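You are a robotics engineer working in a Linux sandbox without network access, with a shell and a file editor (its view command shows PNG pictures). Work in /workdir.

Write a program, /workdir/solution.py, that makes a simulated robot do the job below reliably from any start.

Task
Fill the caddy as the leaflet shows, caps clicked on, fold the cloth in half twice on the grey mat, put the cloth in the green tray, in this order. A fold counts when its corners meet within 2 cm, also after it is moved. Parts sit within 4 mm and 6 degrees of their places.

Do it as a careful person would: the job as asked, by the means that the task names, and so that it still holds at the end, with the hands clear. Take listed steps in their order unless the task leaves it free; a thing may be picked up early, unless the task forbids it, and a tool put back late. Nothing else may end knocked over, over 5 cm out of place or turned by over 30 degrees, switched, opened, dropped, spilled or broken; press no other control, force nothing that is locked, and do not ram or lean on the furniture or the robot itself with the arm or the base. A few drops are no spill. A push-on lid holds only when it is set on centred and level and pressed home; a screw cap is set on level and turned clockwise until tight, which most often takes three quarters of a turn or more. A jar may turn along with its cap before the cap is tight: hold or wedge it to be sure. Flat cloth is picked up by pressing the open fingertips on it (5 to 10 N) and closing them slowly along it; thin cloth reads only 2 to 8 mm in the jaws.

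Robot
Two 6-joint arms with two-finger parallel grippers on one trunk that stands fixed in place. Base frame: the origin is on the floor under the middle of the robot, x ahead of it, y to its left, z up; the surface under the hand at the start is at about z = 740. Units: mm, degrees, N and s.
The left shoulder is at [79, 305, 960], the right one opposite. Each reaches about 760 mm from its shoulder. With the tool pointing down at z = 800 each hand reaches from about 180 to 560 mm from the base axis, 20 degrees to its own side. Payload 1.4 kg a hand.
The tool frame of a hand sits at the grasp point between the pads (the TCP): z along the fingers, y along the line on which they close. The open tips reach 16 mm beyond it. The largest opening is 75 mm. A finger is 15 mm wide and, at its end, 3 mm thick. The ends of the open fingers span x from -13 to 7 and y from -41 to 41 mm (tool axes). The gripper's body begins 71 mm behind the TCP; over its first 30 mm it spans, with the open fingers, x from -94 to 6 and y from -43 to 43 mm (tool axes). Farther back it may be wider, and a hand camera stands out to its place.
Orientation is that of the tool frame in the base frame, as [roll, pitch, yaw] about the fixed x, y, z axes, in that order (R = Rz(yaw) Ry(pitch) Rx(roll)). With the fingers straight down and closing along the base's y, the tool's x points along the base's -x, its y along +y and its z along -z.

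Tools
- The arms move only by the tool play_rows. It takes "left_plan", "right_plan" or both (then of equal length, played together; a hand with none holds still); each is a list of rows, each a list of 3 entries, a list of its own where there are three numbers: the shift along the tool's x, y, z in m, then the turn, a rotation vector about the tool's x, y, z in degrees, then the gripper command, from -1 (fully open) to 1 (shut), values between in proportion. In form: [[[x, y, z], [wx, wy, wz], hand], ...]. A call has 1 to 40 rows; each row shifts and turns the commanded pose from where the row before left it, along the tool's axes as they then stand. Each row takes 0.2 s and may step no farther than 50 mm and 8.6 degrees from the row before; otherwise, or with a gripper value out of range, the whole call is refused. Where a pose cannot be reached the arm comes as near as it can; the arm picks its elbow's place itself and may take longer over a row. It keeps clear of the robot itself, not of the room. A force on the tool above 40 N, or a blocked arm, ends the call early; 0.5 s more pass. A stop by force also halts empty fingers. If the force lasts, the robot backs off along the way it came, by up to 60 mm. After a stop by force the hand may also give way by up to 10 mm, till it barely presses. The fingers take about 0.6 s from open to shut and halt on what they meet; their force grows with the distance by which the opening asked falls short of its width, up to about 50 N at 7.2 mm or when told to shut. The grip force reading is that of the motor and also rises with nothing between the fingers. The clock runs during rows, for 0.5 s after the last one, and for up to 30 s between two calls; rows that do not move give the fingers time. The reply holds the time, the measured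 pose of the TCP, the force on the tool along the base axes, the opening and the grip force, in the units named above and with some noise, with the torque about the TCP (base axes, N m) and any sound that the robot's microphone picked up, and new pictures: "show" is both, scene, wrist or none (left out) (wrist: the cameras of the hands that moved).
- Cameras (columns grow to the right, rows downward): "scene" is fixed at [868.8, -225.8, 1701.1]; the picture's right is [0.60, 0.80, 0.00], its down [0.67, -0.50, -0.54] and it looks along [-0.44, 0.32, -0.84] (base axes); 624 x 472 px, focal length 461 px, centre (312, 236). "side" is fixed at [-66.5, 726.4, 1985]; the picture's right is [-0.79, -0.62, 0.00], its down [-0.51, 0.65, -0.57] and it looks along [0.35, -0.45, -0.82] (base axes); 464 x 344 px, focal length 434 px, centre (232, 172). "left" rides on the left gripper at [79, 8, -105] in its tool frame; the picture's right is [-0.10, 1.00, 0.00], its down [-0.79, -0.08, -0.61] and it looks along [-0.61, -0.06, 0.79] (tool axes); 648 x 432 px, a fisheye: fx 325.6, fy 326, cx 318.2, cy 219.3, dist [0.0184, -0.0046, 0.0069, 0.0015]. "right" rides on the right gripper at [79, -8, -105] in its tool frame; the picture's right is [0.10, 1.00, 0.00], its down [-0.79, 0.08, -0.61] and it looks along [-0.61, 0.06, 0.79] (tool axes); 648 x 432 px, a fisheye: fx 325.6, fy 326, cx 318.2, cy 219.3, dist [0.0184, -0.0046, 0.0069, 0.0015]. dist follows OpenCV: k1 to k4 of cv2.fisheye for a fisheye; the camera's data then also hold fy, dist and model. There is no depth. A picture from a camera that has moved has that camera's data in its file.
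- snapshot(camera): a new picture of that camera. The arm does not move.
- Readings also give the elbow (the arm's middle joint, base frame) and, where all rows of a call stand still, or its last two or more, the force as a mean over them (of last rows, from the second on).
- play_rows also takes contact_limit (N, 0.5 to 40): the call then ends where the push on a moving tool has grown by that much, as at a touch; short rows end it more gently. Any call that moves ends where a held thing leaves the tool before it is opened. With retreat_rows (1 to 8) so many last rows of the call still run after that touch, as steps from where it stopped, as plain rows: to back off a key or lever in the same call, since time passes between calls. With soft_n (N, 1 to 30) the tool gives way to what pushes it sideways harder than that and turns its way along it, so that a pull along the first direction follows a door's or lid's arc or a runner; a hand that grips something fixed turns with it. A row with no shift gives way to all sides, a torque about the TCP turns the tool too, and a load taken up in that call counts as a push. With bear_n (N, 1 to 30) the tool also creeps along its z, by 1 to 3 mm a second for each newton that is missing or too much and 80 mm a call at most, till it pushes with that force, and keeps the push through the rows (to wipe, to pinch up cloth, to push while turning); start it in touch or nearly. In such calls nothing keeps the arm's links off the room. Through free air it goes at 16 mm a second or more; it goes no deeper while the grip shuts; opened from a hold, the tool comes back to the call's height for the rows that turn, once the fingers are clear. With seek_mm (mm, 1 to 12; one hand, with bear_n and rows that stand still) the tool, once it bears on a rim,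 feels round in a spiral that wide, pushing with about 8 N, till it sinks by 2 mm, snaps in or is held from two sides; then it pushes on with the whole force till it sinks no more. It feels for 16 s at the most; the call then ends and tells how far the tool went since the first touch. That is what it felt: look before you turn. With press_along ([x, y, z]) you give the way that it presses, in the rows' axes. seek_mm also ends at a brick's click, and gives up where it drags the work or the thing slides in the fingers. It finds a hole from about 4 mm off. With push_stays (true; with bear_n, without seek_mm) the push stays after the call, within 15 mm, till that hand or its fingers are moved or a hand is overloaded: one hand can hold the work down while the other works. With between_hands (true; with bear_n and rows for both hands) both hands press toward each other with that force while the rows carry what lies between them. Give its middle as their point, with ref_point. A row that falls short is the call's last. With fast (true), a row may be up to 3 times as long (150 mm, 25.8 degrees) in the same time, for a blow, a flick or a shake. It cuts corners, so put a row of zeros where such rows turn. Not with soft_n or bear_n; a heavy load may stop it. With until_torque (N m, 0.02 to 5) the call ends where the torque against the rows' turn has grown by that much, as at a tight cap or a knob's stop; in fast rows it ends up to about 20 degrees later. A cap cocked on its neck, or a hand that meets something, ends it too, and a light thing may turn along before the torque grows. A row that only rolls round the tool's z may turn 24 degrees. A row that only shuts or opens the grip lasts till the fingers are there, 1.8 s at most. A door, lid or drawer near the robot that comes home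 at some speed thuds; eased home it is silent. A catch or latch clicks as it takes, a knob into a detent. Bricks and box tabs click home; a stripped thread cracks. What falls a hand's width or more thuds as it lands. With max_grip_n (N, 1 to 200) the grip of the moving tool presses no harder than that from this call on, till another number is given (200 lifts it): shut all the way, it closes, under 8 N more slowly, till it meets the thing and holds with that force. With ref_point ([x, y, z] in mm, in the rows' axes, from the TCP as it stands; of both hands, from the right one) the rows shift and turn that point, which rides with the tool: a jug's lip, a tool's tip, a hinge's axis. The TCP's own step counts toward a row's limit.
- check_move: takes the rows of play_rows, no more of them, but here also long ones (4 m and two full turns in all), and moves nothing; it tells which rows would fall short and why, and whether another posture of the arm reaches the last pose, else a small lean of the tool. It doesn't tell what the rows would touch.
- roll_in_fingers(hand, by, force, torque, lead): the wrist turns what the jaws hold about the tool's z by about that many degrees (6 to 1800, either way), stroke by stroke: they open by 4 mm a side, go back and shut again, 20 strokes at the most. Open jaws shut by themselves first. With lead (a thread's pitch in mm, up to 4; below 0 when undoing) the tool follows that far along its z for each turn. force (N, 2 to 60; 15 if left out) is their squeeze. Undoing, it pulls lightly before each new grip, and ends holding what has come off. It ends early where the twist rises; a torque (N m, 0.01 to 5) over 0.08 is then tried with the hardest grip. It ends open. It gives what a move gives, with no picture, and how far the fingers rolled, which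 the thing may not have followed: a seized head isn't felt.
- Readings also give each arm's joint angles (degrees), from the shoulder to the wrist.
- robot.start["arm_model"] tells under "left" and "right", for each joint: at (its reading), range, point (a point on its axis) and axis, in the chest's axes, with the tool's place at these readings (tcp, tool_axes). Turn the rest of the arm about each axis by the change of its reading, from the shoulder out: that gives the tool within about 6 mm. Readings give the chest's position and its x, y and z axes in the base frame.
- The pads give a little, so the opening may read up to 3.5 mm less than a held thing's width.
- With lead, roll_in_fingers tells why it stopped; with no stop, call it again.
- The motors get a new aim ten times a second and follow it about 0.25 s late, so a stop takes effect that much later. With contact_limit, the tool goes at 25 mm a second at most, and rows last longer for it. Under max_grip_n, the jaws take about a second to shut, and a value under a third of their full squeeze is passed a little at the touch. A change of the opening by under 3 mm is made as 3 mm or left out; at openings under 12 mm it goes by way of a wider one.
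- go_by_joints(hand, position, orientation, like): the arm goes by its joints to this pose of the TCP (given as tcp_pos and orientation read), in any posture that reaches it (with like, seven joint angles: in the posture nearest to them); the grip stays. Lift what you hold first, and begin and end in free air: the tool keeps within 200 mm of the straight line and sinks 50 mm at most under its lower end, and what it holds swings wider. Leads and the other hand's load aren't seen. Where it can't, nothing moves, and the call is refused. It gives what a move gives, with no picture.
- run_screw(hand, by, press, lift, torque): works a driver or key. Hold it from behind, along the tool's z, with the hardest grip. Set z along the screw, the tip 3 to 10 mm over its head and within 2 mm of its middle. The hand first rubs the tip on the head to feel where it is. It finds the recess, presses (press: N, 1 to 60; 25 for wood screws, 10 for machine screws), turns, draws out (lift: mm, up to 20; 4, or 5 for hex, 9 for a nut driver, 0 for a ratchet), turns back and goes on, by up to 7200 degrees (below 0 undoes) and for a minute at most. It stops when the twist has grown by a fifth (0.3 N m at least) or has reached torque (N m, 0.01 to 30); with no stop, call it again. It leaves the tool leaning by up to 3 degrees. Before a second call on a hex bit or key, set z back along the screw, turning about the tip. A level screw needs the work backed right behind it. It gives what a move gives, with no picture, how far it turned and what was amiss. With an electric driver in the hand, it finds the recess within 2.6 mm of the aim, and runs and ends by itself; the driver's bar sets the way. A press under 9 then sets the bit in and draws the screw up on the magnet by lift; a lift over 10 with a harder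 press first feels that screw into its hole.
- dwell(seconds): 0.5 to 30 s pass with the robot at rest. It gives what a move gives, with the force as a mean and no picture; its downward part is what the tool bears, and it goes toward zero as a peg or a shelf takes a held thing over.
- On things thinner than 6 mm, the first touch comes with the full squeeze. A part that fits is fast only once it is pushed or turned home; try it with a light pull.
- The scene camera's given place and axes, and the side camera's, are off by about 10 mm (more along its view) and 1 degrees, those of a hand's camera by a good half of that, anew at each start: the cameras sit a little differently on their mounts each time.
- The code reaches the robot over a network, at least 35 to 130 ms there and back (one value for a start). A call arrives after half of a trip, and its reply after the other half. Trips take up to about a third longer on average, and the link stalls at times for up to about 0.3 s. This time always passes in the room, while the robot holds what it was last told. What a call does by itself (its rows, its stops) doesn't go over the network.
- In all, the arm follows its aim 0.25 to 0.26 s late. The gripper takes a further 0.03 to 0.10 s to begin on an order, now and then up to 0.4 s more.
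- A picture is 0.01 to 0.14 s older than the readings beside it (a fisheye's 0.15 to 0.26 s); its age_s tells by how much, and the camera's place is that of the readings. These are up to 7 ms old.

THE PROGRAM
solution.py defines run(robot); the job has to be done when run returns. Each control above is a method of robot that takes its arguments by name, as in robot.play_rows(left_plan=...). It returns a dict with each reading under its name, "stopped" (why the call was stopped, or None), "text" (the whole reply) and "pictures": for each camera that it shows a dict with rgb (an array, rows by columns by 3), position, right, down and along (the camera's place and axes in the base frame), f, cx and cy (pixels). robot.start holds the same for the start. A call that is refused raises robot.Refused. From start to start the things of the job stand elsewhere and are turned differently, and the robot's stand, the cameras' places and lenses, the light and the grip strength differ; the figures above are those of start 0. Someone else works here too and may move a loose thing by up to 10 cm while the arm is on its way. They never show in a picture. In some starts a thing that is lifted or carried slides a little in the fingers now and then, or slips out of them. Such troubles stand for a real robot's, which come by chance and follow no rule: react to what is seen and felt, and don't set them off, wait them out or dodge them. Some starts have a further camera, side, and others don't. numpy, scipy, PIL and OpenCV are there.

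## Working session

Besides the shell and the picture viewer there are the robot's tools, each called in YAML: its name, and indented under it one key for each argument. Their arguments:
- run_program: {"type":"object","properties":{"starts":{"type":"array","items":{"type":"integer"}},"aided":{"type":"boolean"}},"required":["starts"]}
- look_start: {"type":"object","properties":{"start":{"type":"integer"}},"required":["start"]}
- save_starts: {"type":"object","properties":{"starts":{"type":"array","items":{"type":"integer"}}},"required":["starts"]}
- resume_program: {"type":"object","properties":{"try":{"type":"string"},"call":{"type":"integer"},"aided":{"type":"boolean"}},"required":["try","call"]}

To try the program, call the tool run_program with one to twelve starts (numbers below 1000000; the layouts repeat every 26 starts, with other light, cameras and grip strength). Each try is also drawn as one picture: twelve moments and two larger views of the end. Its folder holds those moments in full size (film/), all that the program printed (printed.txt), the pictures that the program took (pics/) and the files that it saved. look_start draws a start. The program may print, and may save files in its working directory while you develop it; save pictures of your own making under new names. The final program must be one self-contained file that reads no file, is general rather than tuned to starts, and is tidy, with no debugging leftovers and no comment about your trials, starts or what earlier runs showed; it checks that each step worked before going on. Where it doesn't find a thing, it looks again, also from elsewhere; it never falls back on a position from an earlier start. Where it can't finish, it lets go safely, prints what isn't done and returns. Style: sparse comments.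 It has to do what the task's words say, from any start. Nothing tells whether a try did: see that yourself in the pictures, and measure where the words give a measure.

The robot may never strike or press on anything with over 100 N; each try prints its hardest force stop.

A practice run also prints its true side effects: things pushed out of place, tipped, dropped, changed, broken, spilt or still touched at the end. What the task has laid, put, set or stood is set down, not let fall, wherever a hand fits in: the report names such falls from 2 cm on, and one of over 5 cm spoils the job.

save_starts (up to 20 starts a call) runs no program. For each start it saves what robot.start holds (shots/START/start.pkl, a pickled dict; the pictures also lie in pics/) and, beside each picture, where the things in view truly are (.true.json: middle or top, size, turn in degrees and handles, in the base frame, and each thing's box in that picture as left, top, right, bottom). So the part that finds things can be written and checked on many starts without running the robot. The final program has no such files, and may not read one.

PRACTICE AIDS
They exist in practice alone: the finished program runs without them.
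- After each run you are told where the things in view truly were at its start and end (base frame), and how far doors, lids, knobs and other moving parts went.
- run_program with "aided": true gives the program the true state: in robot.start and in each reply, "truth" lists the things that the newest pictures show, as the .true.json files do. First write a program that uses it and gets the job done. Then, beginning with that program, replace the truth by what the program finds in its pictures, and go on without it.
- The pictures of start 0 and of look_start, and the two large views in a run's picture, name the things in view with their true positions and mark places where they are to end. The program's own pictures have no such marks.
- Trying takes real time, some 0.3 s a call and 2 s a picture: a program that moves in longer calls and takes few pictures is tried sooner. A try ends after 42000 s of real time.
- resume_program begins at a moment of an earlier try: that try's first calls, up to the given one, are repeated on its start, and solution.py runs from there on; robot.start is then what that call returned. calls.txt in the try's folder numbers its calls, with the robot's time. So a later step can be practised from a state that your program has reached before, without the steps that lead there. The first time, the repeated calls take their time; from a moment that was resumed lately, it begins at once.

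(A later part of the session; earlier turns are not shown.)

```bash
cd /workdir && cat > t110.py <<'E'
from t91 import *
Lens.level=170.
run,side,q,P,R,n,p=pickle.load(open('tmp/eyes2.pkl','rb'))[0]
T={t['name']:t for t in load(f'runs/{run}/log.pkl')[0][3]['truth']};mat=flat(*T['grey mat']['top'][:2],MAT,0)
arm,V=tour_views(run,side);c=Calibration(arm,V[:18]);x=0*c.x;x[:22]=p
c.solve(mat);x[12:16]=c.x[12:16];e=c.cameras(x);ims=[]
pts=placed(rim(rectangle(-MAT_HALF,MAT_HALF,-MAT_HALF,MAT_HALF,0),16),mat)[:,0]
for k in (9,16,6,10):
    im=V[k].rgb[...,::-1].copy()
    for pose,col in ((Pose(P[k],R[k]),(0,255,0)),(e[k],(0,0,255))):
        for uv in arm.lens.pixels(pose.inv().carry(pts)): cv2.circle(im,tuple(int(round(a)) for a in uv),2,col,-1)
    ims.append(im)
mont(ims,2,'tmp/a.png',1,['9','16','6','10'])
E
python3 t110.py
```

```text
(no output)
```

View /workdir/tmp/a.png

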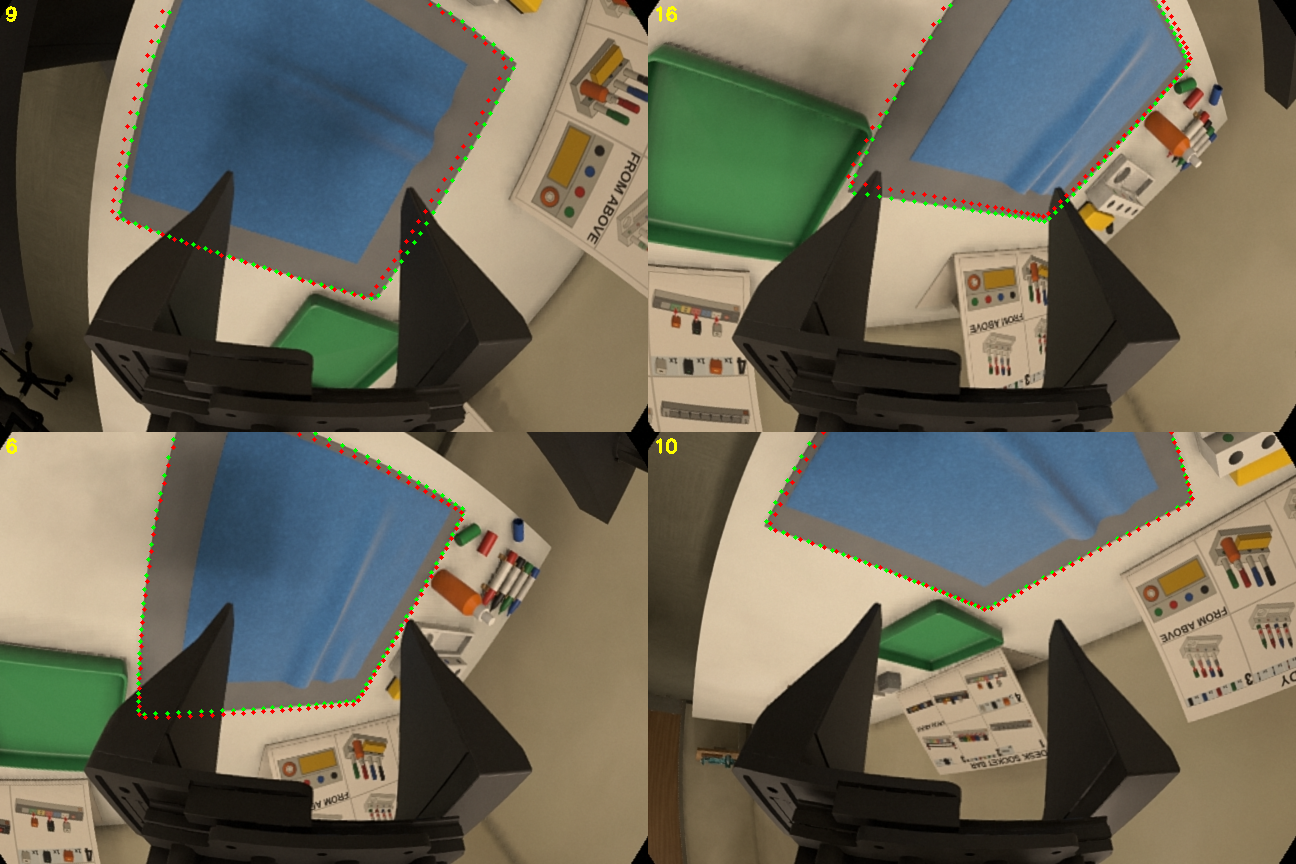

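```bash
cd /workdir && cat > t111.py <<'E'
from t91 import *
for run,side,q,P,R,n,p in pickle.load(open('tmp/eyes2.pkl','rb'))[:2]:
    mount=Pose(MOUNT[side][0]+p[6:9],turn(p[9:12])@MOUNT[side][1]);true=Pose(P,R)*mount.inv();read=Pose(*forward(side,q))
    dq=inverse(side,true.p,true.R)-q
    A=np.c_[np.arange(len(q)),q,read.p,true.p-read.p,10*turn_of(true.R@read.inv().R)][n>20].round().astype(int)
    print(run);print(A[np.argsort(A[:,7])][::1 if '1025' in run else 2])
E
python3 t111.py
```

```text
164_start1025
[[  20   47    4  113   56   -1  -50  283 -117  928    4  -25   -3  -39   55   -7]
 [  17  -31   -6  111   80   35 -100  290 -369  984    4   10    0   56   50   -8]
 [  11   56    2  114   39  -25   86  291   -6  946    8  -26  -15  -50   46    0]
 [   4   57   32   80   78  -24   -7  304  -64  936   11  -25    3  -48   42  -13]
 [   1    2  -24  130   46    5  -51  316 -310  966   -3   -4  -14   19   68   -4]
 [  12   32    3  106   57    9   99  320  -60  979    3  -18   -7  -23   64   -4]
 [  13   19  -12  127   40    0   39  322 -179  938   -1  -11   -9   -4   67   -2]
 [   5   36    7   99   62  -14   17  328 -137  972    1  -18   -3  -26   63   -4]
 [  10   59   30   70   72  -33  109  339   56  973   10  -28  -10  -53   44   -7]
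 [  14   -9    4  111   61   28   42  341 -238  969    4    0    3   31   63   -7]
 [   0  -20   -3  110   55   23  -42  355 -368  972    0    7   -7   47   60   -6]
 [   6   17   19   89   62   24    1  379 -130  962    0  -11    2   -4   69   -6]
 [  19   34   26   68   79   -1  -62  409 -112 1000    0  -18   -2  -26   62   -6]
 [   8   44   50   42   77  -22   66  437   29  936   -1  -25   -7  -39   61   -9]
 [   7   27   39   58   73    0   31  447  -83  954   -5  -18   -2  -17   70  -11]
 [  29   29   34  102   26  -26   64  463 -123  810    1  -17   -8  -17   65   -4]
 [   3   26   37   59   81  -21  -42  467 -200  986   -3  -15   -2  -13   67  -12]
 [   9   32   47   39   80    7  102  469   29  991   -7  -20  -11  -29   72  -11]
 [  15   -6   30   59   81   21   63  481 -246 1034   -3   -5   -1   27   73  -11]
 [  16    2   49   45   78   26  -27  521 -230  939  -17   -9   -2   15   80  -15]
 [  30   -2   48   63   46  -25   43  589 -359  874  -13   -2  -14   24   74   -9]
 [  28   -9   44   82   24    3  110  627 -342  855   -5    0  -20   30   67   -9]]
164_start68
[[  13  -43   -3  111   79   33  -97  267 -420  968   -2    6   -5  -12   41   23]
 [  26   28   -8  125   60    5  -66  269 -220  921    5   -8    1  -50    5   14]
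 [   5   26  -18  114   64    5   86  274 -133 1026    3   -7  -10  -52    6    1]
 [  12  -16  -22  130   50   28  -43  295 -313  956   -2    0   -8  -31   34    2]
 [   2   45   13   94   68  -18   14  309 -111  966    7   -8    1  -53   -7   11]
 [   0  -20   17   84   79   27   21  381 -319 1012   -2    3   -7  -29   35   14]
 [   3   20    8  106   49  -21   54  399 -207  938    1   -4   -4  -49   14    6]
 [  14  -28   24   81   73   30  -60  407 -427  961   -2    4   -5  -22   40   13]
 [   9    0    7  109   37   16    7  424 -247  939    0    0   -9  -40   27   -1]
 [  22   20    7  101   42   43 -104  432  -75 1018    4   -3  -14  -48   11   -8]
 [   8   21   32   62   81   -7   80  449 -128  983   -1   -4   -5  -50   12   14]
 [  21   20   25   76   59   48  -93  463  -57 1007    2   -2  -13  -50   11   -1]
 [  19   20   41   44   83   46 -105  492  -50 1025    0   -2  -12  -51   10    4]
 [  39  -22   52   60   35    0   50  616 -485  868    0    9  -13  -20   40   -4]
 [  41   -6   72   32   63  -11 -105  635 -439  821   -8   -5   -4  -33   39    0]]
```

```bash
cd /workdir && cat > t112.py <<'E'
from t91 import *
from scipy.optimize import least_squares
def jac(side,q):
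    O,F,p,R=chain(side,q)
    return np.stack([np.c_[np.cross(a,p-o),a] for a,o in zip(joint_axes(F),O)],-1),Pose(p,R)
def model(side,q,p,lam,w,kind):
    foot=SHOULDER[side];base=Pose(foot+p[12:15],turn(p[15:18]))*Pose(-foot)
    q0=q+p[:6];J,T=jac(side,q0);goal=base*T;W=np.array([1,1,1,w,w,w])
    if kind=='rigid': tool=base*Pose(*forward(side,q0+droop(side,q)))
    else:
        qq=q0
        for it in range(dict(one=1,two=2,three=3,reg=5,read=1)[kind]):
            J,T=jac(side,qq);e=np.c_[goal.p-T.p,np.radians(turn_of(goal.R@T.inv().R))]*W
            if kind=='read': J=jac(side,q)[0]
            J=J*W[:,None];Jt=np.swapaxes(J,1,2)
            qq=qq+np.degrees(np.linalg.solve(Jt@J+lam**2*np.eye(6),Jt@e[...,None]-(kind=='reg')*lam**2*np.radians(qq-q0)[...,None])[...,0])
        tool=Pose(*forward(side,qq+droop(side,q)))
    return tool*Pose(MOUNT[side][0]+p[6:9],turn(p[9:12])@MOUNT[side][1])
sp=np.r_[[3]*6,[5]*3,[.5]*3,[30]*3,[3]*3]
if __name__=='__main__':
  for run,side,q,P,R,n,p0 in pickle.load(open('tmp/eyes2.pkl','rb')):
    k=n>20;q,E,wt=q[k],Pose(P[k],R[k]),np.sqrt(np.minimum(n[k],100)/100)[:,None]
    for kind in ('rigid','one','read','two','three','reg'):
        def res(p):
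            e=model(side,q,p,np.exp(p[18]),np.exp(p[19]),kind)
            return np.r_[(wt*np.c_[E.p-e.p,turn_of(E.R@e.inv().R)*5]).ravel(),p[:18]/sp,.3*(p[18:]-np.log([30,300]))]
        r=least_squares(res,np.r_[p0[:12],np.zeros(6),np.log([30,300])],loss='soft_l1')
        print(run[9:],k.sum(),kind,'%.0f'%(2*r.cost),np.exp(r.x[18:]).round(),r.x[:6].round(1),r.x[12:18].round(1))
E
python3 t112.py
```

```text
1025 22 rigid 156 [ 30. 300.] [-0.2  0.7 -1.7  7.9  1.5  0.5] [24.5 -4.3 -9.5  0.5 -1.1 -0.2]
1025 22 one 134 [  31. 3309.] [-0.1  0.7 -0.8  7.   1.6  0.6] [26.6 -3.8 -6.4  0.5 -1.1 -0.4]
1025 22 read 124 [  37. 3834.] [ 0.5  0.8 -0.7  7.3  1.4  0.5] [28.  -4.  -6.7  0.5 -1.5 -0.9]
1025 22 two 150 [  3. 832.] [-0.3  0.8 -1.   7.3  1.5  0.5] [24.9 -4.2 -5.8  0.5 -1.1 -0.2]
1025 22 three 137 [  2. 990.] [-0.7  0.7 -1.   7.4  1.5  0.5] [25.3 -4.1 -6.8  0.5 -1.2  0.3]
1025 22 reg 132 [  42. 4459.] [-0.1  0.5 -0.5  7.1  1.5  0.6] [28.5 -4.4 -7.8  0.5 -1.2 -0.3]
68 29 rigid 97 [ 30. 300.] [ 0.5  0.3 -0.8  3.  -3.9 -0.5] [10.7  3.7 -3.9 -0.1 -0.7  0.5]
68 29 one 82 [  31. 2190.] [ 1.8  0.3 -0.6  2.8 -3.9 -0.5] [11.7  4.1 -3.2 -0.  -0.7 -0.7]
68 29 read 81 [  32. 1887.] [ 1.4  0.3 -0.5  2.9 -3.9 -0.5] [12.   3.9 -3.2 -0.  -0.8 -0.3]
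68 29 two 81 [  56. 2555.] [ 0.7  0.3 -0.4  2.8 -3.9 -0.5] [11.7  4.  -2.9 -0.1 -0.8  0.4]
68 29 three 80 [  73. 2622.] [ 0.5  0.3 -0.4  2.7 -3.9 -0.5] [11.6  4.  -2.8 -0.1 -0.8  0.5]
68 29 reg 81 [  32. 2582.] [ 1.2  0.2 -0.5  2.8 -3.9 -0.5] [12.   4.1 -3.1 -0.1 -0.8 -0.2]
49 32 rigid 82 [ 30. 300.] [ 0.  -0.2  0.6 -3.9 -0.1 -0.4] [-12.5   0.    7.4  -0.2  -0.4   0. ]
49 32 one 80 [  7. 374.] [ 2.2 -0.1  0.4 -3.8 -0.1 -0.4] [-12.4  -0.4   7.4  -0.2  -0.4  -2.2]
49 32 read 78 [  4. 371.] [-1.4 -0.1  0.6 -3.9 -0.1 -0.4] [-12.5  -0.3   7.7  -0.2  -0.5   1.4]
49 32 two 82 [ 13. 420.] [-0.1 -0.2  0.6 -3.9 -0.  -0.4] [-12.6   0.    7.2  -0.2  -0.4   0.1]
49 32 three 82 [ 17. 352.] [-0.  -0.2  0.6 -3.9 -0.  -0.4] [-12.6   0.    7.2  -0.2  -0.4   0. ]
49 32 reg 83 [  3. 389.] [ 0.  -0.2  0.6 -3.9 -0.  -0.4] [-12.6   0.    7.2  -0.2  -0.4  -0. ]
73 18 rigid 55 [ 30. 300.] [ 0.4  0.5 -0.6  3.9 -2.8  1.2] [13.4  1.8 -3.6 -0.1 -1.1  0.4]
73 18 one 26 [  47. 3321.] [ 1.2  0.1 -0.   3.7 -2.7  1.2] [18.   2.6 -5.2 -0.1 -1.2 -0.4]
73 18 read 27 [  48. 3375.] [ 1.5  0.2  0.2  3.5 -2.8  1.2] [18.3  2.1 -3.9 -0.1 -1.3 -0.7]
73 18 two 25 [  72. 3435.] [ 0.6  0.1  0.1  3.6 -2.7  1.2] [17.4  2.4 -4.3 -0.1 -1.2  0.2]
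73 18 three 25 [  90. 3427.] [ 0.5  0.2  0.2  3.6 -2.7  1.2] [17.1  2.3 -4.2 -0.1 -1.2  0.3]
73 18 reg 25 [  44. 3478.] [ 1.   0.1  0.1  3.6 -2.7  1.2] [18.2  2.5 -4.7 -0.1 -1.2 -0.2]
64 22 rigid 40 [ 30. 300.] [ 0.1  0.1  0.3  1.  -1.3 -3.5] [ 6.8  3.3 -2.2 -0.  -1.3  0.1]
64 22 one 40 [  7. 223.] [ 0.6  0.1  0.4  1.  -1.3 -3.5] [ 7.1  3.5 -2.4 -0.  -1.3 -0.3]
64 22 read 39 [  8. 238.] [-0.2  0.1  0.4  0.9 -1.3 -3.5] [ 7.1  3.4 -2.1 -0.  -1.3  0.5]
64 22 two 39 [ 19. 324.] [ 0.1  0.1  0.4  1.  -1.3 -3.5] [ 6.9  3.4 -2.1 -0.  -1.3  0.2]
64 22 three 39 [ 27. 351.] [ 0.1  0.1  0.4  1.  -1.3 -3.5] [ 6.9  3.4 -2.1 -0.  -1.3  0.1]
64 22 reg 39 [ 10. 323.] [ 0.1  0.1  0.4  1.  -1.3 -3.5] [ 7.   3.5 -2.2 -0.  -1.3  0.2]
```

```bash
cd /workdir && cat > t113.py <<'E'
from t112 import *
def model(side,q,p,lam,w,kind):
    foot=SHOULDER[side];base=Pose(foot+p[12:15],turn(p[15:18]))*Pose(-foot);W=np.array([1,1,1,w,w,w])
    def reading(qt):
        if kind[0]=='a': goal=base.inv()*Pose(*forward(side,qt-p[:6]));qq=qt
        if kind[0]=='b': goal=base.inv()*Pose(*forward(side,qt-p[:6]));qq=qt-p[:6]
        for it in range(int(kind[1])):
            J,T=jac(side,qq);e=np.c_[goal.p-T.p,np.radians(turn_of(goal.R@T.inv().R))]*W
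            J=J*W[:,None];Jt=np.swapaxes(J,1,2)
            qq=qq+np.degrees(np.linalg.solve(Jt@J+lam**2*np.eye(6),Jt@e[...,None])[...,0])
        return qq
    qt=q.copy();n=len(q)
    for it in range(7):
        r=reading(np.concatenate([qt]+[qt+.01*e for e in np.eye(6)])).reshape(7,n,6)
        qt=qt+np.clip(np.linalg.solve((r[1:]-r[0]).transpose(1,2,0)/.01,(q-r[0])[...,None])[...,0],-8,8)
    return Pose(*forward(side,qt+droop(side,qt)))*Pose(MOUNT[side][0]+p[6:9],turn(p[9:12])@MOUNT[side][1]),qt
if __name__=='__main__':
  for run,side,q,P,R,n,p0 in pickle.load(open('tmp/eyes2.pkl','rb')):
    k=n>20;q,E,wt=q[k],Pose(P[k],R[k]),np.sqrt(np.minimum(n[k],100)/100)[:,None]
    for kind in ('a1','b1','a2'):
        def res(p):
            e=model(side,q,p,np.exp(p[18]),np.exp(p[19]),kind)[0]
            return np.r_[(wt*np.c_[E.p-e.p,turn_of(E.R@e.inv().R)*5]).ravel(),p[:18]/sp,.3*(p[18:]-np.log([30,300]))]
        r=least_squares(res,np.r_[p0[:12],3.5*p0[3],np.zeros(5),np.log([30,300])],loss='soft_l1',max_nfev=25)
        print(run[9:],k.sum(),kind,'%.0f'%(2*r.cost),np.exp(r.x[18:]).round(),r.x[:6].round(1),r.x[12:18].round(1),flush=True)
E
time python3 t113.py
```

```text
1025 22 a1 136 [  49. 5031.] [-0.2  0.3 -0.3  7.2  1.5  0.6] [30.1 -4.6 -7.5  0.5 -1.3 -0.2]
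1025 22 b1 136 [  54. 5236.] [-0.7  0.5 -0.3  7.4  1.3  0.6] [31.  -4.3 -8.7  0.6 -1.7  0.3]
1025 22 a2 127 [  75. 5160.] [-0.2  0.7 -0.2  7.1  1.4  0.5] [29.1 -3.9 -7.1  0.6 -1.6 -0.2]
68 29 a1 81 [  33. 2620.] [ 0.5  0.2 -0.5  2.9 -3.9 -0.6] [12.1  4.2 -3.1 -0.  -0.8  0.5]
68 29 b1 81 [  37. 2117.] [ 1.   0.2 -0.3  2.8 -3.9 -0.5] [12.4  4.2 -2.8 -0.  -0.8  0.1]
68 29 a2 79 [  52. 2313.] [ 0.5  0.3 -0.4  2.8 -4.  -0.5] [11.8  4.1 -2.7  0.  -0.8  0.5]
49 32 a1 90 [  3. 373.] [-0.  -0.3  0.9 -4.1 -0.  -0.4] [-12.3   0.1   7.8  -0.3  -0.3  -0. ]
49 32 b1 89 [  3. 391.] [-0.1 -0.3  0.9 -4.1 -0.  -0.4] [-12.1  -0.1   7.5  -0.2  -0.4   0.1]
49 32 a2 83 [  7. 355.] [ 0.  -0.1  0.7 -4.  -0.1 -0.4] [-12.3  -0.1   7.6  -0.2  -0.5   0. ]
73 18 a1 27 [  45. 3766.] [ 0.4  0.1  0.3  3.5 -2.8  1.1] [18.   2.7 -3.6 -0.1 -1.2  0.4]
73 18 b1 28 [  49. 3835.] [ 1.   0.1  0.4  3.5 -2.8  1.2] [18.7  2.1 -3.4 -0.1 -1.4 -0.2]
73 18 a2 27 [  68. 3636.] [ 0.4  0.2  0.3  3.5 -2.8  1.2] [17.4  2.4 -3.4 -0.1 -1.3  0.4]
64 22 a1 41 [ 16. 466.] [ 0.1  0.1  0.4  1.  -1.3 -3.5] [ 7.1  3.6 -2.1 -0.  -1.3  0.1]
64 22 b1 39 [ 18. 537.] [-0.2  0.1  0.4  1.  -1.3 -3.5] [ 6.9  3.7 -1.9 -0.  -1.4  0.4]
64 22 a2 39 [ 24. 433.] [ 0.1  0.1  0.4  1.  -1.3 -3.5] [ 7.   3.5 -2.  -0.  -1.4  0.1]
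real	0m36.063s
user	0m36.146s
sys	0m0.064s
```

```bash
cd /workdir && cat > t114.py <<'E'
from t112 import *
def model(side,q,p,f):
    foot=SHOULDER[side];base=Pose(foot+f[:,None]*p[12:15],turn(f[:,None]*p[15:18]))*Pose(-foot)
    return base*Pose(*forward(side,q+p[:6]+droop(side,q)))*Pose(MOUNT[side][0]+p[6:9],turn(p[9:12])@MOUNT[side][1])
def need(side,q,p):
    J,T=jac(side,q);tw=np.c_[p[12:15]+np.cross(np.radians(p[15:18]),T.p-SHOULDER[side]),np.radians(p[15:18])+0*T.p]
    return np.degrees(np.linalg.solve(J,tw[...,None])[...,0])
if __name__=='__main__':
  for run,side,q,P,R,n,p0 in pickle.load(open('tmp/eyes2.pkl','rb')):
    k=n>20;q,E,wt=q[k],Pose(P[k],R[k]),np.sqrt(np.minimum(n[k],100)/100)[:,None]
    def res(p):
        e=model(side,q,p,p[18:])
        return np.r_[(wt*np.c_[E.p-e.p,turn_of(E.R@e.inv().R)*5]).ravel(),p[:18]/sp,(p[18:]-1)*np.where(q[:,2]>105,10,.5)]
    r=least_squares(res,np.r_[p0[:12],3.5*p0[3],np.zeros(5),np.ones(len(q))],loss='soft_l1')
    print(run[9:],k.sum(),'%.0f'%(2*r.cost),r.x[:6].round(1),r.x[12:18].round(1),flush=True)
    if '1025' in run or '73' in run:
        A=np.c_[100*r.x[18:],q,forward(side,q)[0],need(side,q,r.x)].round().astype(int);print(A[np.argsort(A[:,0])][:14])
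E
time python3 t114.py
```

```text
1025 22 40 [-1.7  0.6 -0.2  6.6  1.5  0.5] [27.2 -4.5 -5.4  0.5 -1.2  1.3]
[[  41    2   49   45   78   26  -27  521 -230  939    1   10  -19    8    1   -1]
 [  42   32   47   39   80    7  102  469   29  991   -1    8  -16    7    0   -2]
 [  64   -2   48   63   46  -25   43  589 -359  874    1    7  -13    5    1    0]
 [  73   44   50   42   77  -22   66  437   29  936   -1    5  -10    3    0   -3]
 [  76   27   39   58   73    0   31  447  -83  954   -1    5  -10    3    0   -2]
 [  80   -6   30   59   81   21   63  481 -246 1034    1    7  -11    3    1   -1]
 [  80   -9   44   82   24    3  110  627 -342  855    1    5  -10    4    1    0]
 [  82   26   37   59   81  -21  -42  467 -200  986   -1    5   -9    2    0   -2]
 [  95   56    2  114   39  -25   86  291   -6  946   -3    1   -1   -3    1   -5]
 [  99   34   26   68   79   -1  -62  409 -112 1000   -1    4   -6    1    0   -3]
 [  99    2  -24  130   46    5  -51  316 -310  966   -1    5   -3   -4    1   -2]
 [ 100   59   30   70   72  -33  109  339   56  973   -2    1   -2   -2    0   -4]
 [ 100  -31   -6  111   80   35 -100  290 -369  984    3    5   -4   -3    1    2]
 [ 100   17   19   89   62   24    1  379 -130  962   -1    5   -7    2    0   -2]]
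68 29 37 [-1.2  0.3 -0.8  3.  -3.9 -0.5] [10.9  3.8 -3.9 -0.1 -0.7  2.3]
49 32 68 [-2.7 -0.2  0.9 -4.1 -0.  -0.3] [-12.5  -0.2   8.5  -0.3  -0.4   2.7]
73 18 20 [ 0.6  0.3 -0.   3.5 -2.8  1.2] [15.1  1.9 -2.7 -0.1 -1.2  0.3]
[[  46   -2   57   33   77   19   54  572 -228  946    1    8  -17    8    0    0]
 [  47   19   56   33   74   -6   88  574  -96  943    0    8  -17    8    0    0]
 [  69   21   50   46   79  -30  -46  529 -239  961    0    5  -10    4    0    0]
 [  70   -3   49   43   76   21  -53  554 -297  945    1    5  -11    4    0    0]
 [  98   -3  -19  132   30    3  -47  363 -338  955    1    3   -2   -2    0    1]
 [  99   19  -22  126   57  -14  -22  277 -285  969    0    2   -2   -2    0   -1]
 [  99   36  -18  132   37   -3   68  277 -106  947   -1    2   -2   -2    0   -2]
 [ 101  -18  -10  123   47   33  -23  331 -310  953    2    2   -2   -2    0    2]
 [ 101   41    6  109   42  -23   12  356 -116  943   -1    2   -2   -1    0   -1]
 [ 101   10   15   96   41   -1   70  488 -186  963    0    2   -4    0    0    0]
 [ 101   13    8  107   44   15   -2  390 -179  940    0    2   -3    0    0    0]
 [ 101  -47   -3  112   76   41  -73  269 -410  975    3    1   -1   -2    1    3]
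 [ 102   66   13   95   62  -39   98  276   16  970   -1    1   -1   -2   -1   -2]
 [ 103   41    4   81   79   -7   63  292  -70 1062   -1    2   -2    0   -1   -1]]
64 22 30 [-2.6  0.2  0.2  1.1 -1.3 -3.6] [ 6.7  3.5 -3.1 -0.  -1.3  2.9]
real	0m5.666s
user	0m10.682s
sys	0m0.046s
```

```bash
cd /workdir && cat > t115.py <<'E'
from t114 import *
import t114
def model(side,q,p,kind):
    cap=lambda dq:np.minimum(1,p[18]/(np.abs(dq).max(1) if kind[1]=='m' else .82*norm(dq)))
    M=Pose(MOUNT[side][0]+p[6:9],turn(p[9:12])@MOUNT[side][1])
    dq=need(side,q+p[:6]*(kind[0]=='o'),p)
    if kind[0]=='e': return t114.model(side,q,p,cap(dq))
    if kind[0] in 'tu':
        d=0*q
        for _ in range(12):
            dq=need(side,q+d+p[:6]*(kind[0]=='u'),p);d=.3*d+.7*cap(dq)[:,None]*dq
    else: d=cap(dq)[:,None]*dq
    return Pose(*forward(side,q+p[:6]+d+droop(side,q)))*M
for run,side,q,P,R,n,p0 in pickle.load(open('tmp/eyes2.pkl','rb')):
    k=n>16;q,E,wt=q[k],Pose(P[k],R[k]),np.sqrt(np.minimum(n[k],100)/100)[:,None]
    for kind in ('em','en','lm','ln','om','tm','um'):
        def res(p):
            e=model(side,q,p,kind)
            return np.r_[(wt*np.c_[E.p-e.p,turn_of(E.R@e.inv().R)*5]).ravel(),p[:18]/sp,(p[18]-8)/3]
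        r=least_squares(res,np.r_[p0[:12],3.5*p0[3],np.zeros(5),7],loss='soft_l1',max_nfev=40)
        print(run[9:],kind,'%.0f'%(2*r.cost),r.x[:6].round(1),r.x[12:].round(1),flush=True)
E
time python3 t115.py
```

```text
1025 em 45 [-1.7  0.6 -0.2  6.6  1.5  0.5] [27.4 -4.6 -5.4  0.5 -1.3  1.3  7.8]
1025 en 45 [-1.7  0.6 -0.2  6.6  1.5  0.5] [27.4 -4.6 -5.4  0.5 -1.3  1.3  7.6]
1025 lm 37 [-1.7  0.8 -0.2  6.7  1.5  0.5] [28.2 -4.  -5.6  0.5 -1.6  1.3  8.5]
1025 ln 37 [-1.7  0.8 -0.2  6.7  1.5  0.5] [28.2 -4.  -5.6  0.5 -1.6  1.3  8.2]
1025 om 47 [-1.7  0.7 -0.5  6.8  1.6  0.5] [26.8 -4.9 -5.9  0.5 -1.2  1.3  8.1]
1025 tm 51 [-1.7  0.6 -0.1  6.8  1.3  0.4] [28.3 -4.6 -7.1  0.6 -1.6  1.3  9.2]
1025 um 47 [-1.7  0.5  0.   6.6  1.5  0.4] [27.7 -5.3 -6.3  0.6 -1.3  1.3  9.2]
68 em 48 [-0.2  0.2 -0.7  3.  -3.9 -0.4] [11.3  3.7 -4.  -0.1 -0.7  1.3  5.9]
68 en 48 [-0.2  0.2 -0.7  3.  -3.9 -0.4] [11.3  3.7 -4.  -0.1 -0.7  1.3  5.9]
68 lm 45 [-0.8  0.3 -0.7  3.  -3.9 -0.4] [11.6  3.5 -4.2 -0.  -0.8  1.9  8.3]
68 ln 46 [-0.2  0.3 -0.7  3.  -3.9 -0.4] [11.6  3.6 -3.9 -0.  -0.8  1.4  6.3]
68 om 46 [-0.7  0.3 -0.7  3.  -3.9 -0.4] [11.5  3.3 -4.1 -0.1 -0.7  1.8  8.3]
68 tm 54 [ 0.1  0.3 -0.9  3.2 -3.9 -0.4] [11.3  3.7 -5.  -0.  -0.8  1.   6.8]
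68 um 55 [ 0.1  0.2 -0.8  3.1 -3.9 -0.4] [11.2  3.7 -4.7 -0.1 -0.7  1.   6.8]
49 em 125 [-0.3 -0.1  0.4 -3.6 -0.1 -0.4] [-12.8   0.2   6.3  -0.2  -0.4   0.3   8.9]
49 en 125 [-0.3 -0.1  0.4 -3.7 -0.1 -0.4] [-12.8   0.2   6.3  -0.2  -0.4   0.3   9.2]
49 lm 115 [-0.3 -0.1  0.4 -3.6 -0.1 -0.4] [-12.5   0.1   6.5  -0.2  -0.5   0.3   8.3]
49 ln 114 [-0.3 -0.1  0.4 -3.6 -0.1 -0.4] [-12.5   0.1   6.5  -0.2  -0.5   0.3   8.6]
49 om 117 [-0.3 -0.1  0.3 -3.6 -0.1 -0.4] [-12.7   0.3   6.1  -0.2  -0.4   0.3   8.5]
49 tm 132 [-0.6 -0.2  0.8 -3.9 -0.1 -0.4] [-12.4  -0.1   7.3  -0.2  -0.4   0.6   8.1]
49 um 132 [-0.6 -0.2  0.6 -3.9 -0.1 -0.4] [-12.7   0.2   6.9  -0.2  -0.3   0.5   8.4]
73 em 22 [ 0.6  0.3  0.2  3.4 -2.8  1.2] [15.7  1.8 -2.5 -0.1 -1.2  0.3  7.4]
73 en 22 [ 0.6  0.3  0.2  3.4 -2.8  1.2] [15.7  1.8 -2.4 -0.1 -1.2  0.3  7.2]
73 lm 21 [ 0.6  0.3  0.2  3.4 -2.8  1.3] [16.1  1.6 -2.6 -0.1 -1.3  0.3  8.2]
73 ln 22 [ 0.6  0.3  0.2  3.4 -2.8  1.3] [16.1  1.6 -2.6 -0.1 -1.3  0.3  8. ]
73 om 21 [ 0.6  0.3  0.1  3.4 -2.8  1.2] [15.7  1.8 -2.8 -0.1 -1.2  0.3  8. ]
73 tm 29 [ 0.7  0.3  0.1  3.6 -2.8  1.3] [15.7  1.6 -2.9 -0.1 -1.3  0.2  8.7]
73 um 26 [ 0.6  0.2  0.1  3.5 -2.8  1.2] [15.6  1.9 -2.8 -0.1 -1.2  0.2  8.6]
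64 em 40 [ 0.1  0.1  0.3  1.  -1.3 -3.5] [ 6.8  3.3 -2.2 -0.  -1.3  0.1  8. ]
64 en 40 [ 0.1  0.1  0.3  1.  -1.3 -3.5] [ 6.8  3.3 -2.2 -0.  -1.3  0.1  8. ]
64 lm 39 [ 0.1  0.1  0.4  0.9 -1.3 -3.5] [ 7.   3.4 -2.2 -0.  -1.3  0.1  8. ]
64 ln 39 [ 0.1  0.1  0.4  0.9 -1.3 -3.5] [ 7.   3.4 -2.2 -0.  -1.3  0.1  8. ]
64 om 40 [ 0.1  0.1  0.4  0.9 -1.3 -3.5] [ 7.   3.4 -2.3 -0.  -1.3  0.1  8. ]
64 tm 42 [ 1.   0.2  0.1  1.2 -1.3 -3.5] [ 6.7  3.4 -3.4 -0.  -1.3 -0.8  8.7]
64 um 42 [ 1.   0.1  0.1  1.2 -1.3 -3.5] [ 6.6  3.5 -3.3 -0.  -1.3 -0.8  8.8]
real	0m15.605s
user	0m15.760s
sys	0m0.028s
```

```bash
cd /workdir
grep -n "SHOULDER =\|Q_LOW\b.*=\|TCP_IN_FLANGE =" src/a_kin.py; grep -n "\.base\b" src/*.py | grep -v "thing.base\|seat.base\|other.base\|self.base, self.places\|base.base\|marker.base" | cut -c1-170; cat > t116.py <<'E'
from t112 import *
D={}
for f in sorted(glob.glob('runs/1[0-9][0-9]_*/ck_*_survey_*.pkl')):
    run=f.split('/')[1];s=run.split('start')[1]
    if s in D: continue
    try:
        b=bench(run,'survey');T={t['name']:t for t in pickle.load(open(f'runs/{run}/log.pkl','rb'))[3]['truth']};m=T['grey mat']
    except Exception as e: continue
    W=flat(*m['top'],(m['yaw']+45)%90-45)*b.mat.inv()
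    D[s]={a.side:np.r_[a.offsets,(W*a.base*Pose(SHOULDER[a.side])).p-SHOULDER[a.side],turn_of((W*a.base).R),m['top'][2],m['yaw']] for a in b.arms}
pickle.dump(D,open('tmp/twists.pkl','wb'));print(len(D))
for side in ('left','right'):
    A=np.array([d[side] for d in D.values()]);print(side,'mean',A.mean(0),'\n sd',A.std(0))
    X=np.c_[A[:,1:6],np.ones(len(A))];C=np.linalg.lstsq(X,A[:,6:12],rcond=None)[0];print(C.T,(A[:,6:12]-X@C).std(0))
E
time python3 t116.py
```

```text
11:SHOULDER = {'left': np.array([60., 300., 960.]), 'right': np.array([60., -300., 960.])}
13:TCP_IN_FLANGE = np.array([166.3, 0., -44.])
14:Q_LOW = np.array([-148., -88., 2., -88., -88., -118.])
src/c_arm.py:46:        self.base = Pose()
src/c_arm.py:64:        return self.base * Pose(*forward(self.side, q + self.offsets + droop(self.side, q)))
src/c_arm.py:67:        local = (self.base.inv() * tool)[...]
src/c_arm.py:75:        centres = self.base.carry(np.stack(fore + [origins[4], origins[4] + 55 * frames[4][..., 2]], -2))
src/e_calib.py:77:        arm.base = self.stand * Pose(foot + x[16:19], turn(x[19:22])) * Pose(-foot)
src/f_things.py:86:        self.pose = self.base = None
src/g_motion.py:32:        return self.fixtures + [solid.at(arm.base) for solid in ROBOT] + self.scenery(skip)
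src/i_plan.py:55:        return self.base.pose if self.base else Pose()
33
left mean [ -0.     0.28  -0.39  -0.68   0.19   0.08  -3.19  -0.07  -1.19  -0.09  -1.    -0.01 742.   -90.  ] 
 sd [0.   0.26 0.38 2.41 1.01 1.82 9.09 1.98 2.05 0.16 0.24 0.27 0.   0.  ]
[[-0.3   4.43  4.1   0.03 -0.01  1.37]
 [ 0.84 -0.19  0.03 -1.12 -0.71 -0.08]
 [ 0.88  2.11 -0.57 -0.18  0.06 -0.97]
 [-0.11 -0.07  0.01 -0.12  0.01 -0.06]
 [-0.83 -0.22  0.01 -0.01  0.01 -0.85]
 [-0.1   0.04 -0.01 -0.25 -0.    0.08]] [0.31 0.6  0.64 0.1  0.08 0.08]
right mean [ -0.     0.35  -0.51   1.61  -0.2   -0.86   5.99   0.04  -3.27   0.04  -1.06   0.08 742.   -90.  ] 
 sd [0.   0.23 0.9  2.95 1.61 1.7  9.18 2.12 4.43 0.15 0.26 0.47 0.   0.  ]
[[-0.5   4.19  4.05 -0.01 -0.04  1.73]
 [-0.3   0.14 -0.06 -1.11 -0.55 -0.38]
 [ 1.1   2.95 -0.68 -0.24  0.03 -1.07]
 [-0.05 -0.02  0.02  0.04 -0.01  0.01]
 [-0.87 -0.13 -0.   -0.03  0.01 -0.82]
 [-0.01 -0.   -0.   -0.29 -0.01  0.02]] [0.35 0.56 0.94 0.12 0.13 0.1 ]
real	0m3.577s
user	0m0.741s
sys	0m0.556s
```

```bash
cd /workdir && for f in src/*.py; do cp $f dev/old20_$(basename $f .py).txt; done; grep -n "slack(" src/*.py | cut -c1-150; sed -n 1,99p src/g_motion.py; sed -n 96,130p src/c_arm.py
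```

```text
src/a_kin.py:102:def slack(q):
src/g_motion.py:68:        if slack(path).min() < -1:
src/g_motion.py:116:            return (gap(solids, arm.balls(q, arm.opening, load), margin) >= need) & (slack(q) >= min(0, slack(ends).min()))
src/g_motion.py:123:        nodes = nodes[slack(nodes) > 0]
src/h_survey.py:21:        good = np.nonzero((slack(q) > 6) & (ray[:, 2] < -.4) & (q[:, 1] > -25))[0]
src/i_plan.py:89:        reach = np.min([slack(arm.joints(tools.shifted(shift))) for shift in (0, lift * UP, ways)], 0)
src/j_hands.py:23:            good = np.nonzero((slack(q) > 5) & (rays[:, 2] < -.45) & (q[:, 1] > -30))[0]
src/j_hands.py:202:        return sides[np.argmax(np.minimum(room, 2 * slack(q).min(0)) - 12 * tools.R[:, 2, 2] + self.chance.uniform(0, 1, len(sides)
src/j_hands.py:281:            if slack(hover()) < 0:
src/l_pinch.py:22:    return tools[int(np.argmax(slack(arm.joints(tools)) > -3))]
src/l_pinch.py:100:        good = np.nonzero(np.all([slack(q) >= 4 for q in joints], 0))[0]
src/l_pinch.py:120:                good = np.nonzero(slack(path) > -3)[0]
src/l_pinch.py:166:        cost, good = norm((q - arm.q) * EFFORT) / 6 + norm(offsets - offset), np.nonzero(slack(q) > 5)[0]
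src/m_cloth.py:263:                    options += [(slant(tool) - 60 * part - 5 * facing, tool, end)] * bool(slack(arm.joints(end)) > 2)
PARK = {'left': np.array([10., -28., 98., 85., 0., 0.]), 'right': np.array([-25., -28., 98., 85., 0., 0.])}
EFFORT = np.array([1.5, 1.5, 1., .7, .7, .4])
ROBOT = [box(-100, 170, -430, 430, 785, 860), rod(860, 1800, 50)] + [rod(-100, 40, 62).at(Pose(p)) for p in SHOULDER.values()]


def jaw(width):
    return float(np.clip(1 - 2 * width / OPEN, -1, 1))


def resample(values, times):
    return np.stack([np.interp(times, np.arange(len(values)), column) for column in np.transpose(values)], -1)


class Motion:
    """Moves the arms among the obstacles."""

    def __init__(self, robot):
        self.robot = robot
        self.left, self.right = self.arms = [Arm(side, robot.start) for side in ('left', 'right')]
        self.fixtures, self.things = [], []
        self.chance = np.random.default_rng(1)
        self.snaps = 0

    def other(self, arm):
        return self.right if arm is self.left else self.left

    def scenery(self, skip=()):
        return [solid for thing in self.things if thing not in skip and all(thing is not arm.held for arm in self.arms)
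                for solid in thing.solids()]

    def obstacles(self, arm, skip=()):
        return self.fixtures + [solid.at(arm.base) for solid in ROBOT] + self.scenery(skip)

    def play(self, orders, grips=None, **options):
        """Sends each arm its motor orders, cut into rows that the robot accepts."""
        if not all(np.isfinite(o).all() for o in orders.values()):
            raise Stuck('a pose is out of reach')
        orders = {arm: np.clip(o, Q_LOW + .3, Q_HIGH - .3) for arm, o in orders.items()}
        sizes = [np.maximum(norm(shift) / 42, norm(swing) / 7.5) for shift, swing in (arm.steps(o) for arm, o in orders.items())]
        times = np.concatenate([k + np.arange(1, n + 1) / n for k, n in enumerate(np.max(sizes, 0).astype(int) + 1)])
        rows = {arm: resample(np.c_[np.r_[[arm.order], o], np.r_[arm.grip, [arm.grip] * len(o) if grips is None else grips]], times)
                for arm, o in orders.items()}
        for part in np.array_split(np.arange(len(times)), (len(times) + 39) // 40):
            plans = {arm.side + '_plan': arm.rows(r[part, :6], r[part, 6]) for arm, r in rows.items()}
            try:
                reply = self.robot.play_rows(**plans, **options)
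            except self.robot.Refused as refusal:
                raise Stuck(str(refusal))
            self.snaps += any(line.startswith('heard') and ('snap' in line or 'click' in line) for line in reply['text'].splitlines())
            for arm, r in rows.items():
                arm.order, arm.grip = r[part[-1], :6], r[part[-1], 6]
                arm.read(reply)
            if reply['stopped'] or 'fell short' in reply['text'] or 'out of reach' in reply['text']:
                for arm in rows:
                    arm.order = arm.q.copy()
                raise (Slipped if 'held thing' in reply['text'] else Halted)(reply['stopped'] or 'a pose was out of reach')
        return reply

    def follow(self, paths, free=True):
        """Takes the arms along paths of joint angles; in free air, what they miss corrects the next orders."""
        self.play({arm: arm.orders(path) for arm, path in paths.items()})
        for arm, path in paths.items():
            if free:
                arm.order = arm.order + .4 * np.clip(arm.q - path[-1], -1.5, 1.5)

    def glide(self, arm, goal, step=20., free=True):
        path = arm.line(goal, step)
        if slack(path).min() < -1:
            raise Stuck('a straight move is out of reach')
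        self.follow({arm: path}, free)

    def nudge(self, arm, shift, point=(0., 0., 0.), rows=1, free=True):
        """Shifts a point of the tool a little, by the three strong joints, which move more finely than the wrist."""
        change = np.linalg.solve(arm.levers(point)[:, :3], shift)
        moved = np.r_[np.abs(change) > .025, [False] * 3]
        path = arm.q + np.outer(np.arange(1, rows + 1) / rows, np.r_[change, 0, 0, 0] * moved)
        self.play({arm: np.where(moved, arm.orders(path), arm.order)})
        if free:
            arm.order = arm.order + .5 * moved * np.clip(arm.q - path[-1], -1, 1)

    def settle(self, arm, target, point=(0., 0., 0.), within=.7, tries=4):
        for _ in range(tries):
            miss = target - (arm.tool() * Pose(point)).p
            if norm(miss * [1, 1, .5]) < within:
                break
            self.nudge(arm, miss, point, int(norm(miss) / 10) + 1)

    def grip(self, arm, width, rows=4, **options):
        for _ in range(3):
            with suppress(Halted):
                return self.play({arm: [arm.order] * rows}, [jaw(width)] * rows, **options)
        raise Stuck('the fingers do not move')

    def bearing_on(self, arm, force, point):
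        """Motor orders with which a point of the tool pushes with a force on what it touches."""
        give = np.degrees(force @ arm.levers(point)) / STIFFNESS
        arm.lead = np.sign(give)
        return arm.q + give + STICTION * np.tanh(give / .3)


    def line(self, goal, step=25., start=None):
        start = start or self.tool()
        n = int(max(norm(goal.p - start.p) / step, norm(turn_of(start.R.T @ goal.R)) / 5)) + 1
        return self.joints(start.toward(goal, np.arange(1, n + 1) / n))

    def sweep(self, vias, step=30.):
        """A path through joint space, in steps that rows can take."""
        path, start = [], self.q
        for via in vias:
            poses = self.tool(np.linspace(start, via, 25))
            shift = norm(np.diff(poses.p, axis=0)).max()
            swing = norm(turn_of(np.swapaxes(poses.R[:-1], 1, 2) @ poses.R[1:])).max()
            ticks = np.linspace(0, 1, int(24 * max(shift / step, swing / 6)) + 2)
            path += list(start + np.outer(np.r_[ticks[1] / 2, ticks[1:-1], 1 - ticks[1] / 3, 1], via - start))
            start = via

    def orders(self, path):
        """Motor orders for a path: each joint is led by as much as friction keeps it back."""
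        orders, last = [], self.q
        for q in path:
            moved = np.abs(q - last) > .02
            self.lead = np.where(moved, np.sign(q - last), self.lead)
            last = np.where(moved, q, last)
            orders.append(last + STICTION * self.lead)
        return np.array(orders)

    def steps(self, orders):
        poses = Pose(*forward(self.side, np.r_[[self.order], orders]))
        steps = poses[:-1].inv() * poses[1:]
        return steps.p, turn_of(steps.R)

    def rows(self, orders, grips):
        return [[(p / 1000).tolist(), w.tolist(), float(g)] for p, w, g in zip(*self.steps(orders), grips)]
```

```bash
cd /workdir && grep -n "droop" src/*.py dev/*.py | cut -c1-120; PYTHONPATH=. python3 - <<'E'
from ed import *
import re
block('src/c_arm.py','def droop(side, q):','class Arm:','''def drift(offsets):
    """The shift and the turn about the shoulder by which the readings make up for the joints' offsets at the fingertips."""
    a, b, c, d, e, f = offsets
    return np.array([4.3 * c + 4.1 * d + 1.5, -1.1 * e - .6 * f, b + 2.1 * c - .6 * d - 1]), np.radians([0, -.85 * (b + 1) - .2 * c, -a - .27 * e])


def deviation(side, q, offsets):
    """Degrees by which the links stand off the readings: by offsets, their own weight, and drift, which fades as the arm stretches."""
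    origins, frames, _, _ = chain(side, q)
    axes = joint_axes(frames)
    centres = [origins[0], (origins[1] + origins[2]) / 2, (origins[2] + origins[3]) / 2 + 20 * frames[2][..., 2],
               (origins[3] + origins[4]) / 2, origins[4] + 20 * frames[4][..., 0], origins[4] + frames[5] @ [80., 0., -10.]]
    moments = [sum(LINK_MASS[k] * (centres[k] - origins[j]) for k in range(j, 6)) for j in range(6)]
    torque = np.stack([.00981 * np.cross(moment, axis)[..., 2] for moment, axis in zip(moments, axes)], -1)
    screws = np.stack([np.concatenate([np.cross(axis, origins[0] - origin), axis], -1) for axis, origin in zip(axes, origins)], -1)
    bend = np.degrees(np.linalg.solve(screws, np.concatenate(drift(offsets))[:, None] + 0 * screws[..., :1])[..., 0])
    return offsets + FLEX * torque + BACKLASH * np.tanh(torque / .05) + bend / np.maximum(np.abs(bend).max(-1, keepdims=True) / 8.3, 1)


''')
sub('src/c_arm.py','q + self.offsets + droop(self.side, q)))','q + deviation(self.side, q, self.offsets)))')
sub('src/c_arm.py','''        q = inverse(self.side, local.p, local.R) - self.offsets
        return q - droop(self.side, q - droop(self.side, q))
''','''        true = inverse(self.side, local.p, local.R)
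        q = true - deviation(self.side, true - self.offsets + [0, 0, 4, 0, 0, 0], self.offsets)
        for share in (.9, .8):
            q = q + share * (true - deviation(self.side, q, self.offsets) - q)
        return q

    def slack(self, q):
        """Degrees left to the nearest joint limit (the stretched elbow counts as one)."""
        stretched = 20 + np.clip(.8 * drift(self.offsets)[0][0], 0, 8)
        room = np.minimum(q - Q_LOW - [0, 0, stretched, 0, 0, 0], Q_HIGH - q).min(-1)
        return np.where(np.isnan(room), -99., room)
''')
sub('src/c_arm.py','chain(self.side, q + self.offsets)','chain(self.side, q + deviation(self.side, q, self.offsets))')
sub('src/c_arm.py','origins, frames, _, _ = chain(self.side, q + dev','origins, frames, *tool = chain(self.side, q + dev')
sub('src/c_arm.py','carry_balls(self.tool(q), hand)','carry_balls(self.base * Pose(*tool), hand)')
block('src/a_kin.py','def slack(q):','def joints_of','')
for f in 'g_motion h_survey i_plan j_hands l_pinch m_cloth'.split():
    s=open(f'src/{f}.py').read();open(f'src/{f}.py','w').write(re.sub(r'(?<![\w.])slack\(','arm.slack(',s))
E
sed -i 's/for share in (.9, .8):/for part in (.9, .8):/; s/q = q + share \* (true/q = q + part * (true/' src/c_arm.py; cat var.sh; cat build.py | head -40; ls dev/*.py
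```

```text
src/c_arm.py:29:def droop(side, q):
src/c_arm.py:64:        return self.base * Pose(*forward(self.side, q + self.offsets + droop(self.side, q)))
src/c_arm.py:69:        return q - droop(self.side, q - droop(self.side, q))
#!/bin/bash
# var.sh FROM 'variants' builds...
echo "$1" > tmp/from; echo "$2" > tmp/variants; rm -rf tmp/lock; mkdir tmp/lock; shift 2; python3 build.py "$@"
import sys,glob
parts=[open(f).read().strip('\n') for f in sorted(glob.glob('/workdir/src/[a-z]_*.py'))]
def inline(text):
    import re
    while True:
        m=re.search(r"\bK\('\w+', ",text)
        if not m: return text
        depth,k=1,m.end()
        while depth: depth+={'(':1,')':-1}.get(text[k],0); k+=1
        text=text[:m.start()]+text[m.end():k-1]+text[k:]
def join(parts): return '\n\n\n'.join(parts)+'\n'
open('/workdir/lib.py','w').write(join(parts+[open('/workdir/dev/rec.py').read()]))
if len(sys.argv)>1 and sys.argv[1]=='final': open('/workdir/solution.py','w').write(inline(''.join(l for l in join(parts).splitlines(True) if not l.rstrip().endswith('# dev'))))
elif len(sys.argv)>1: open('/workdir/solution.py','w').write(join(parts+[open('/workdir/dev/'+f+'.py').read() for f in ['rec']+sys.argv[1:]]))
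dev/ax.py
dev/cd1.py
dev/cd2.py
dev/cdbg.py
dev/cgo.py
dev/cl.py
dev/cl1.py
dev/cl10.py
dev/cl11.py
dev/cl12.py
dev/cl13.py
dev/cl14.py
dev/cl2.py
dev/cl3.py
dev/cl4.py
dev/cl5.py
dev/cl6.py
dev/cl7.py
dev/cl8.py
dev/cl9.py
dev/cm.py
dev/ctl1.py
dev/dbg.py
dev/f2.py
dev/full.py
dev/go.py
dev/le.py
dev/ls.py
dev/np.py
dev/ph.py
dev/probe.py
dev/pw.py
dev/rec.py
dev/sc.py
dev/sl.py
dev/sl2.py
dev/sm.py
dev/sp.py
dev/st1.py
dev/st2.py
dev/st3.py
dev/st4.py
dev/surv.py
dev/survey1.py
dev/tw.py
dev/wk.py
```

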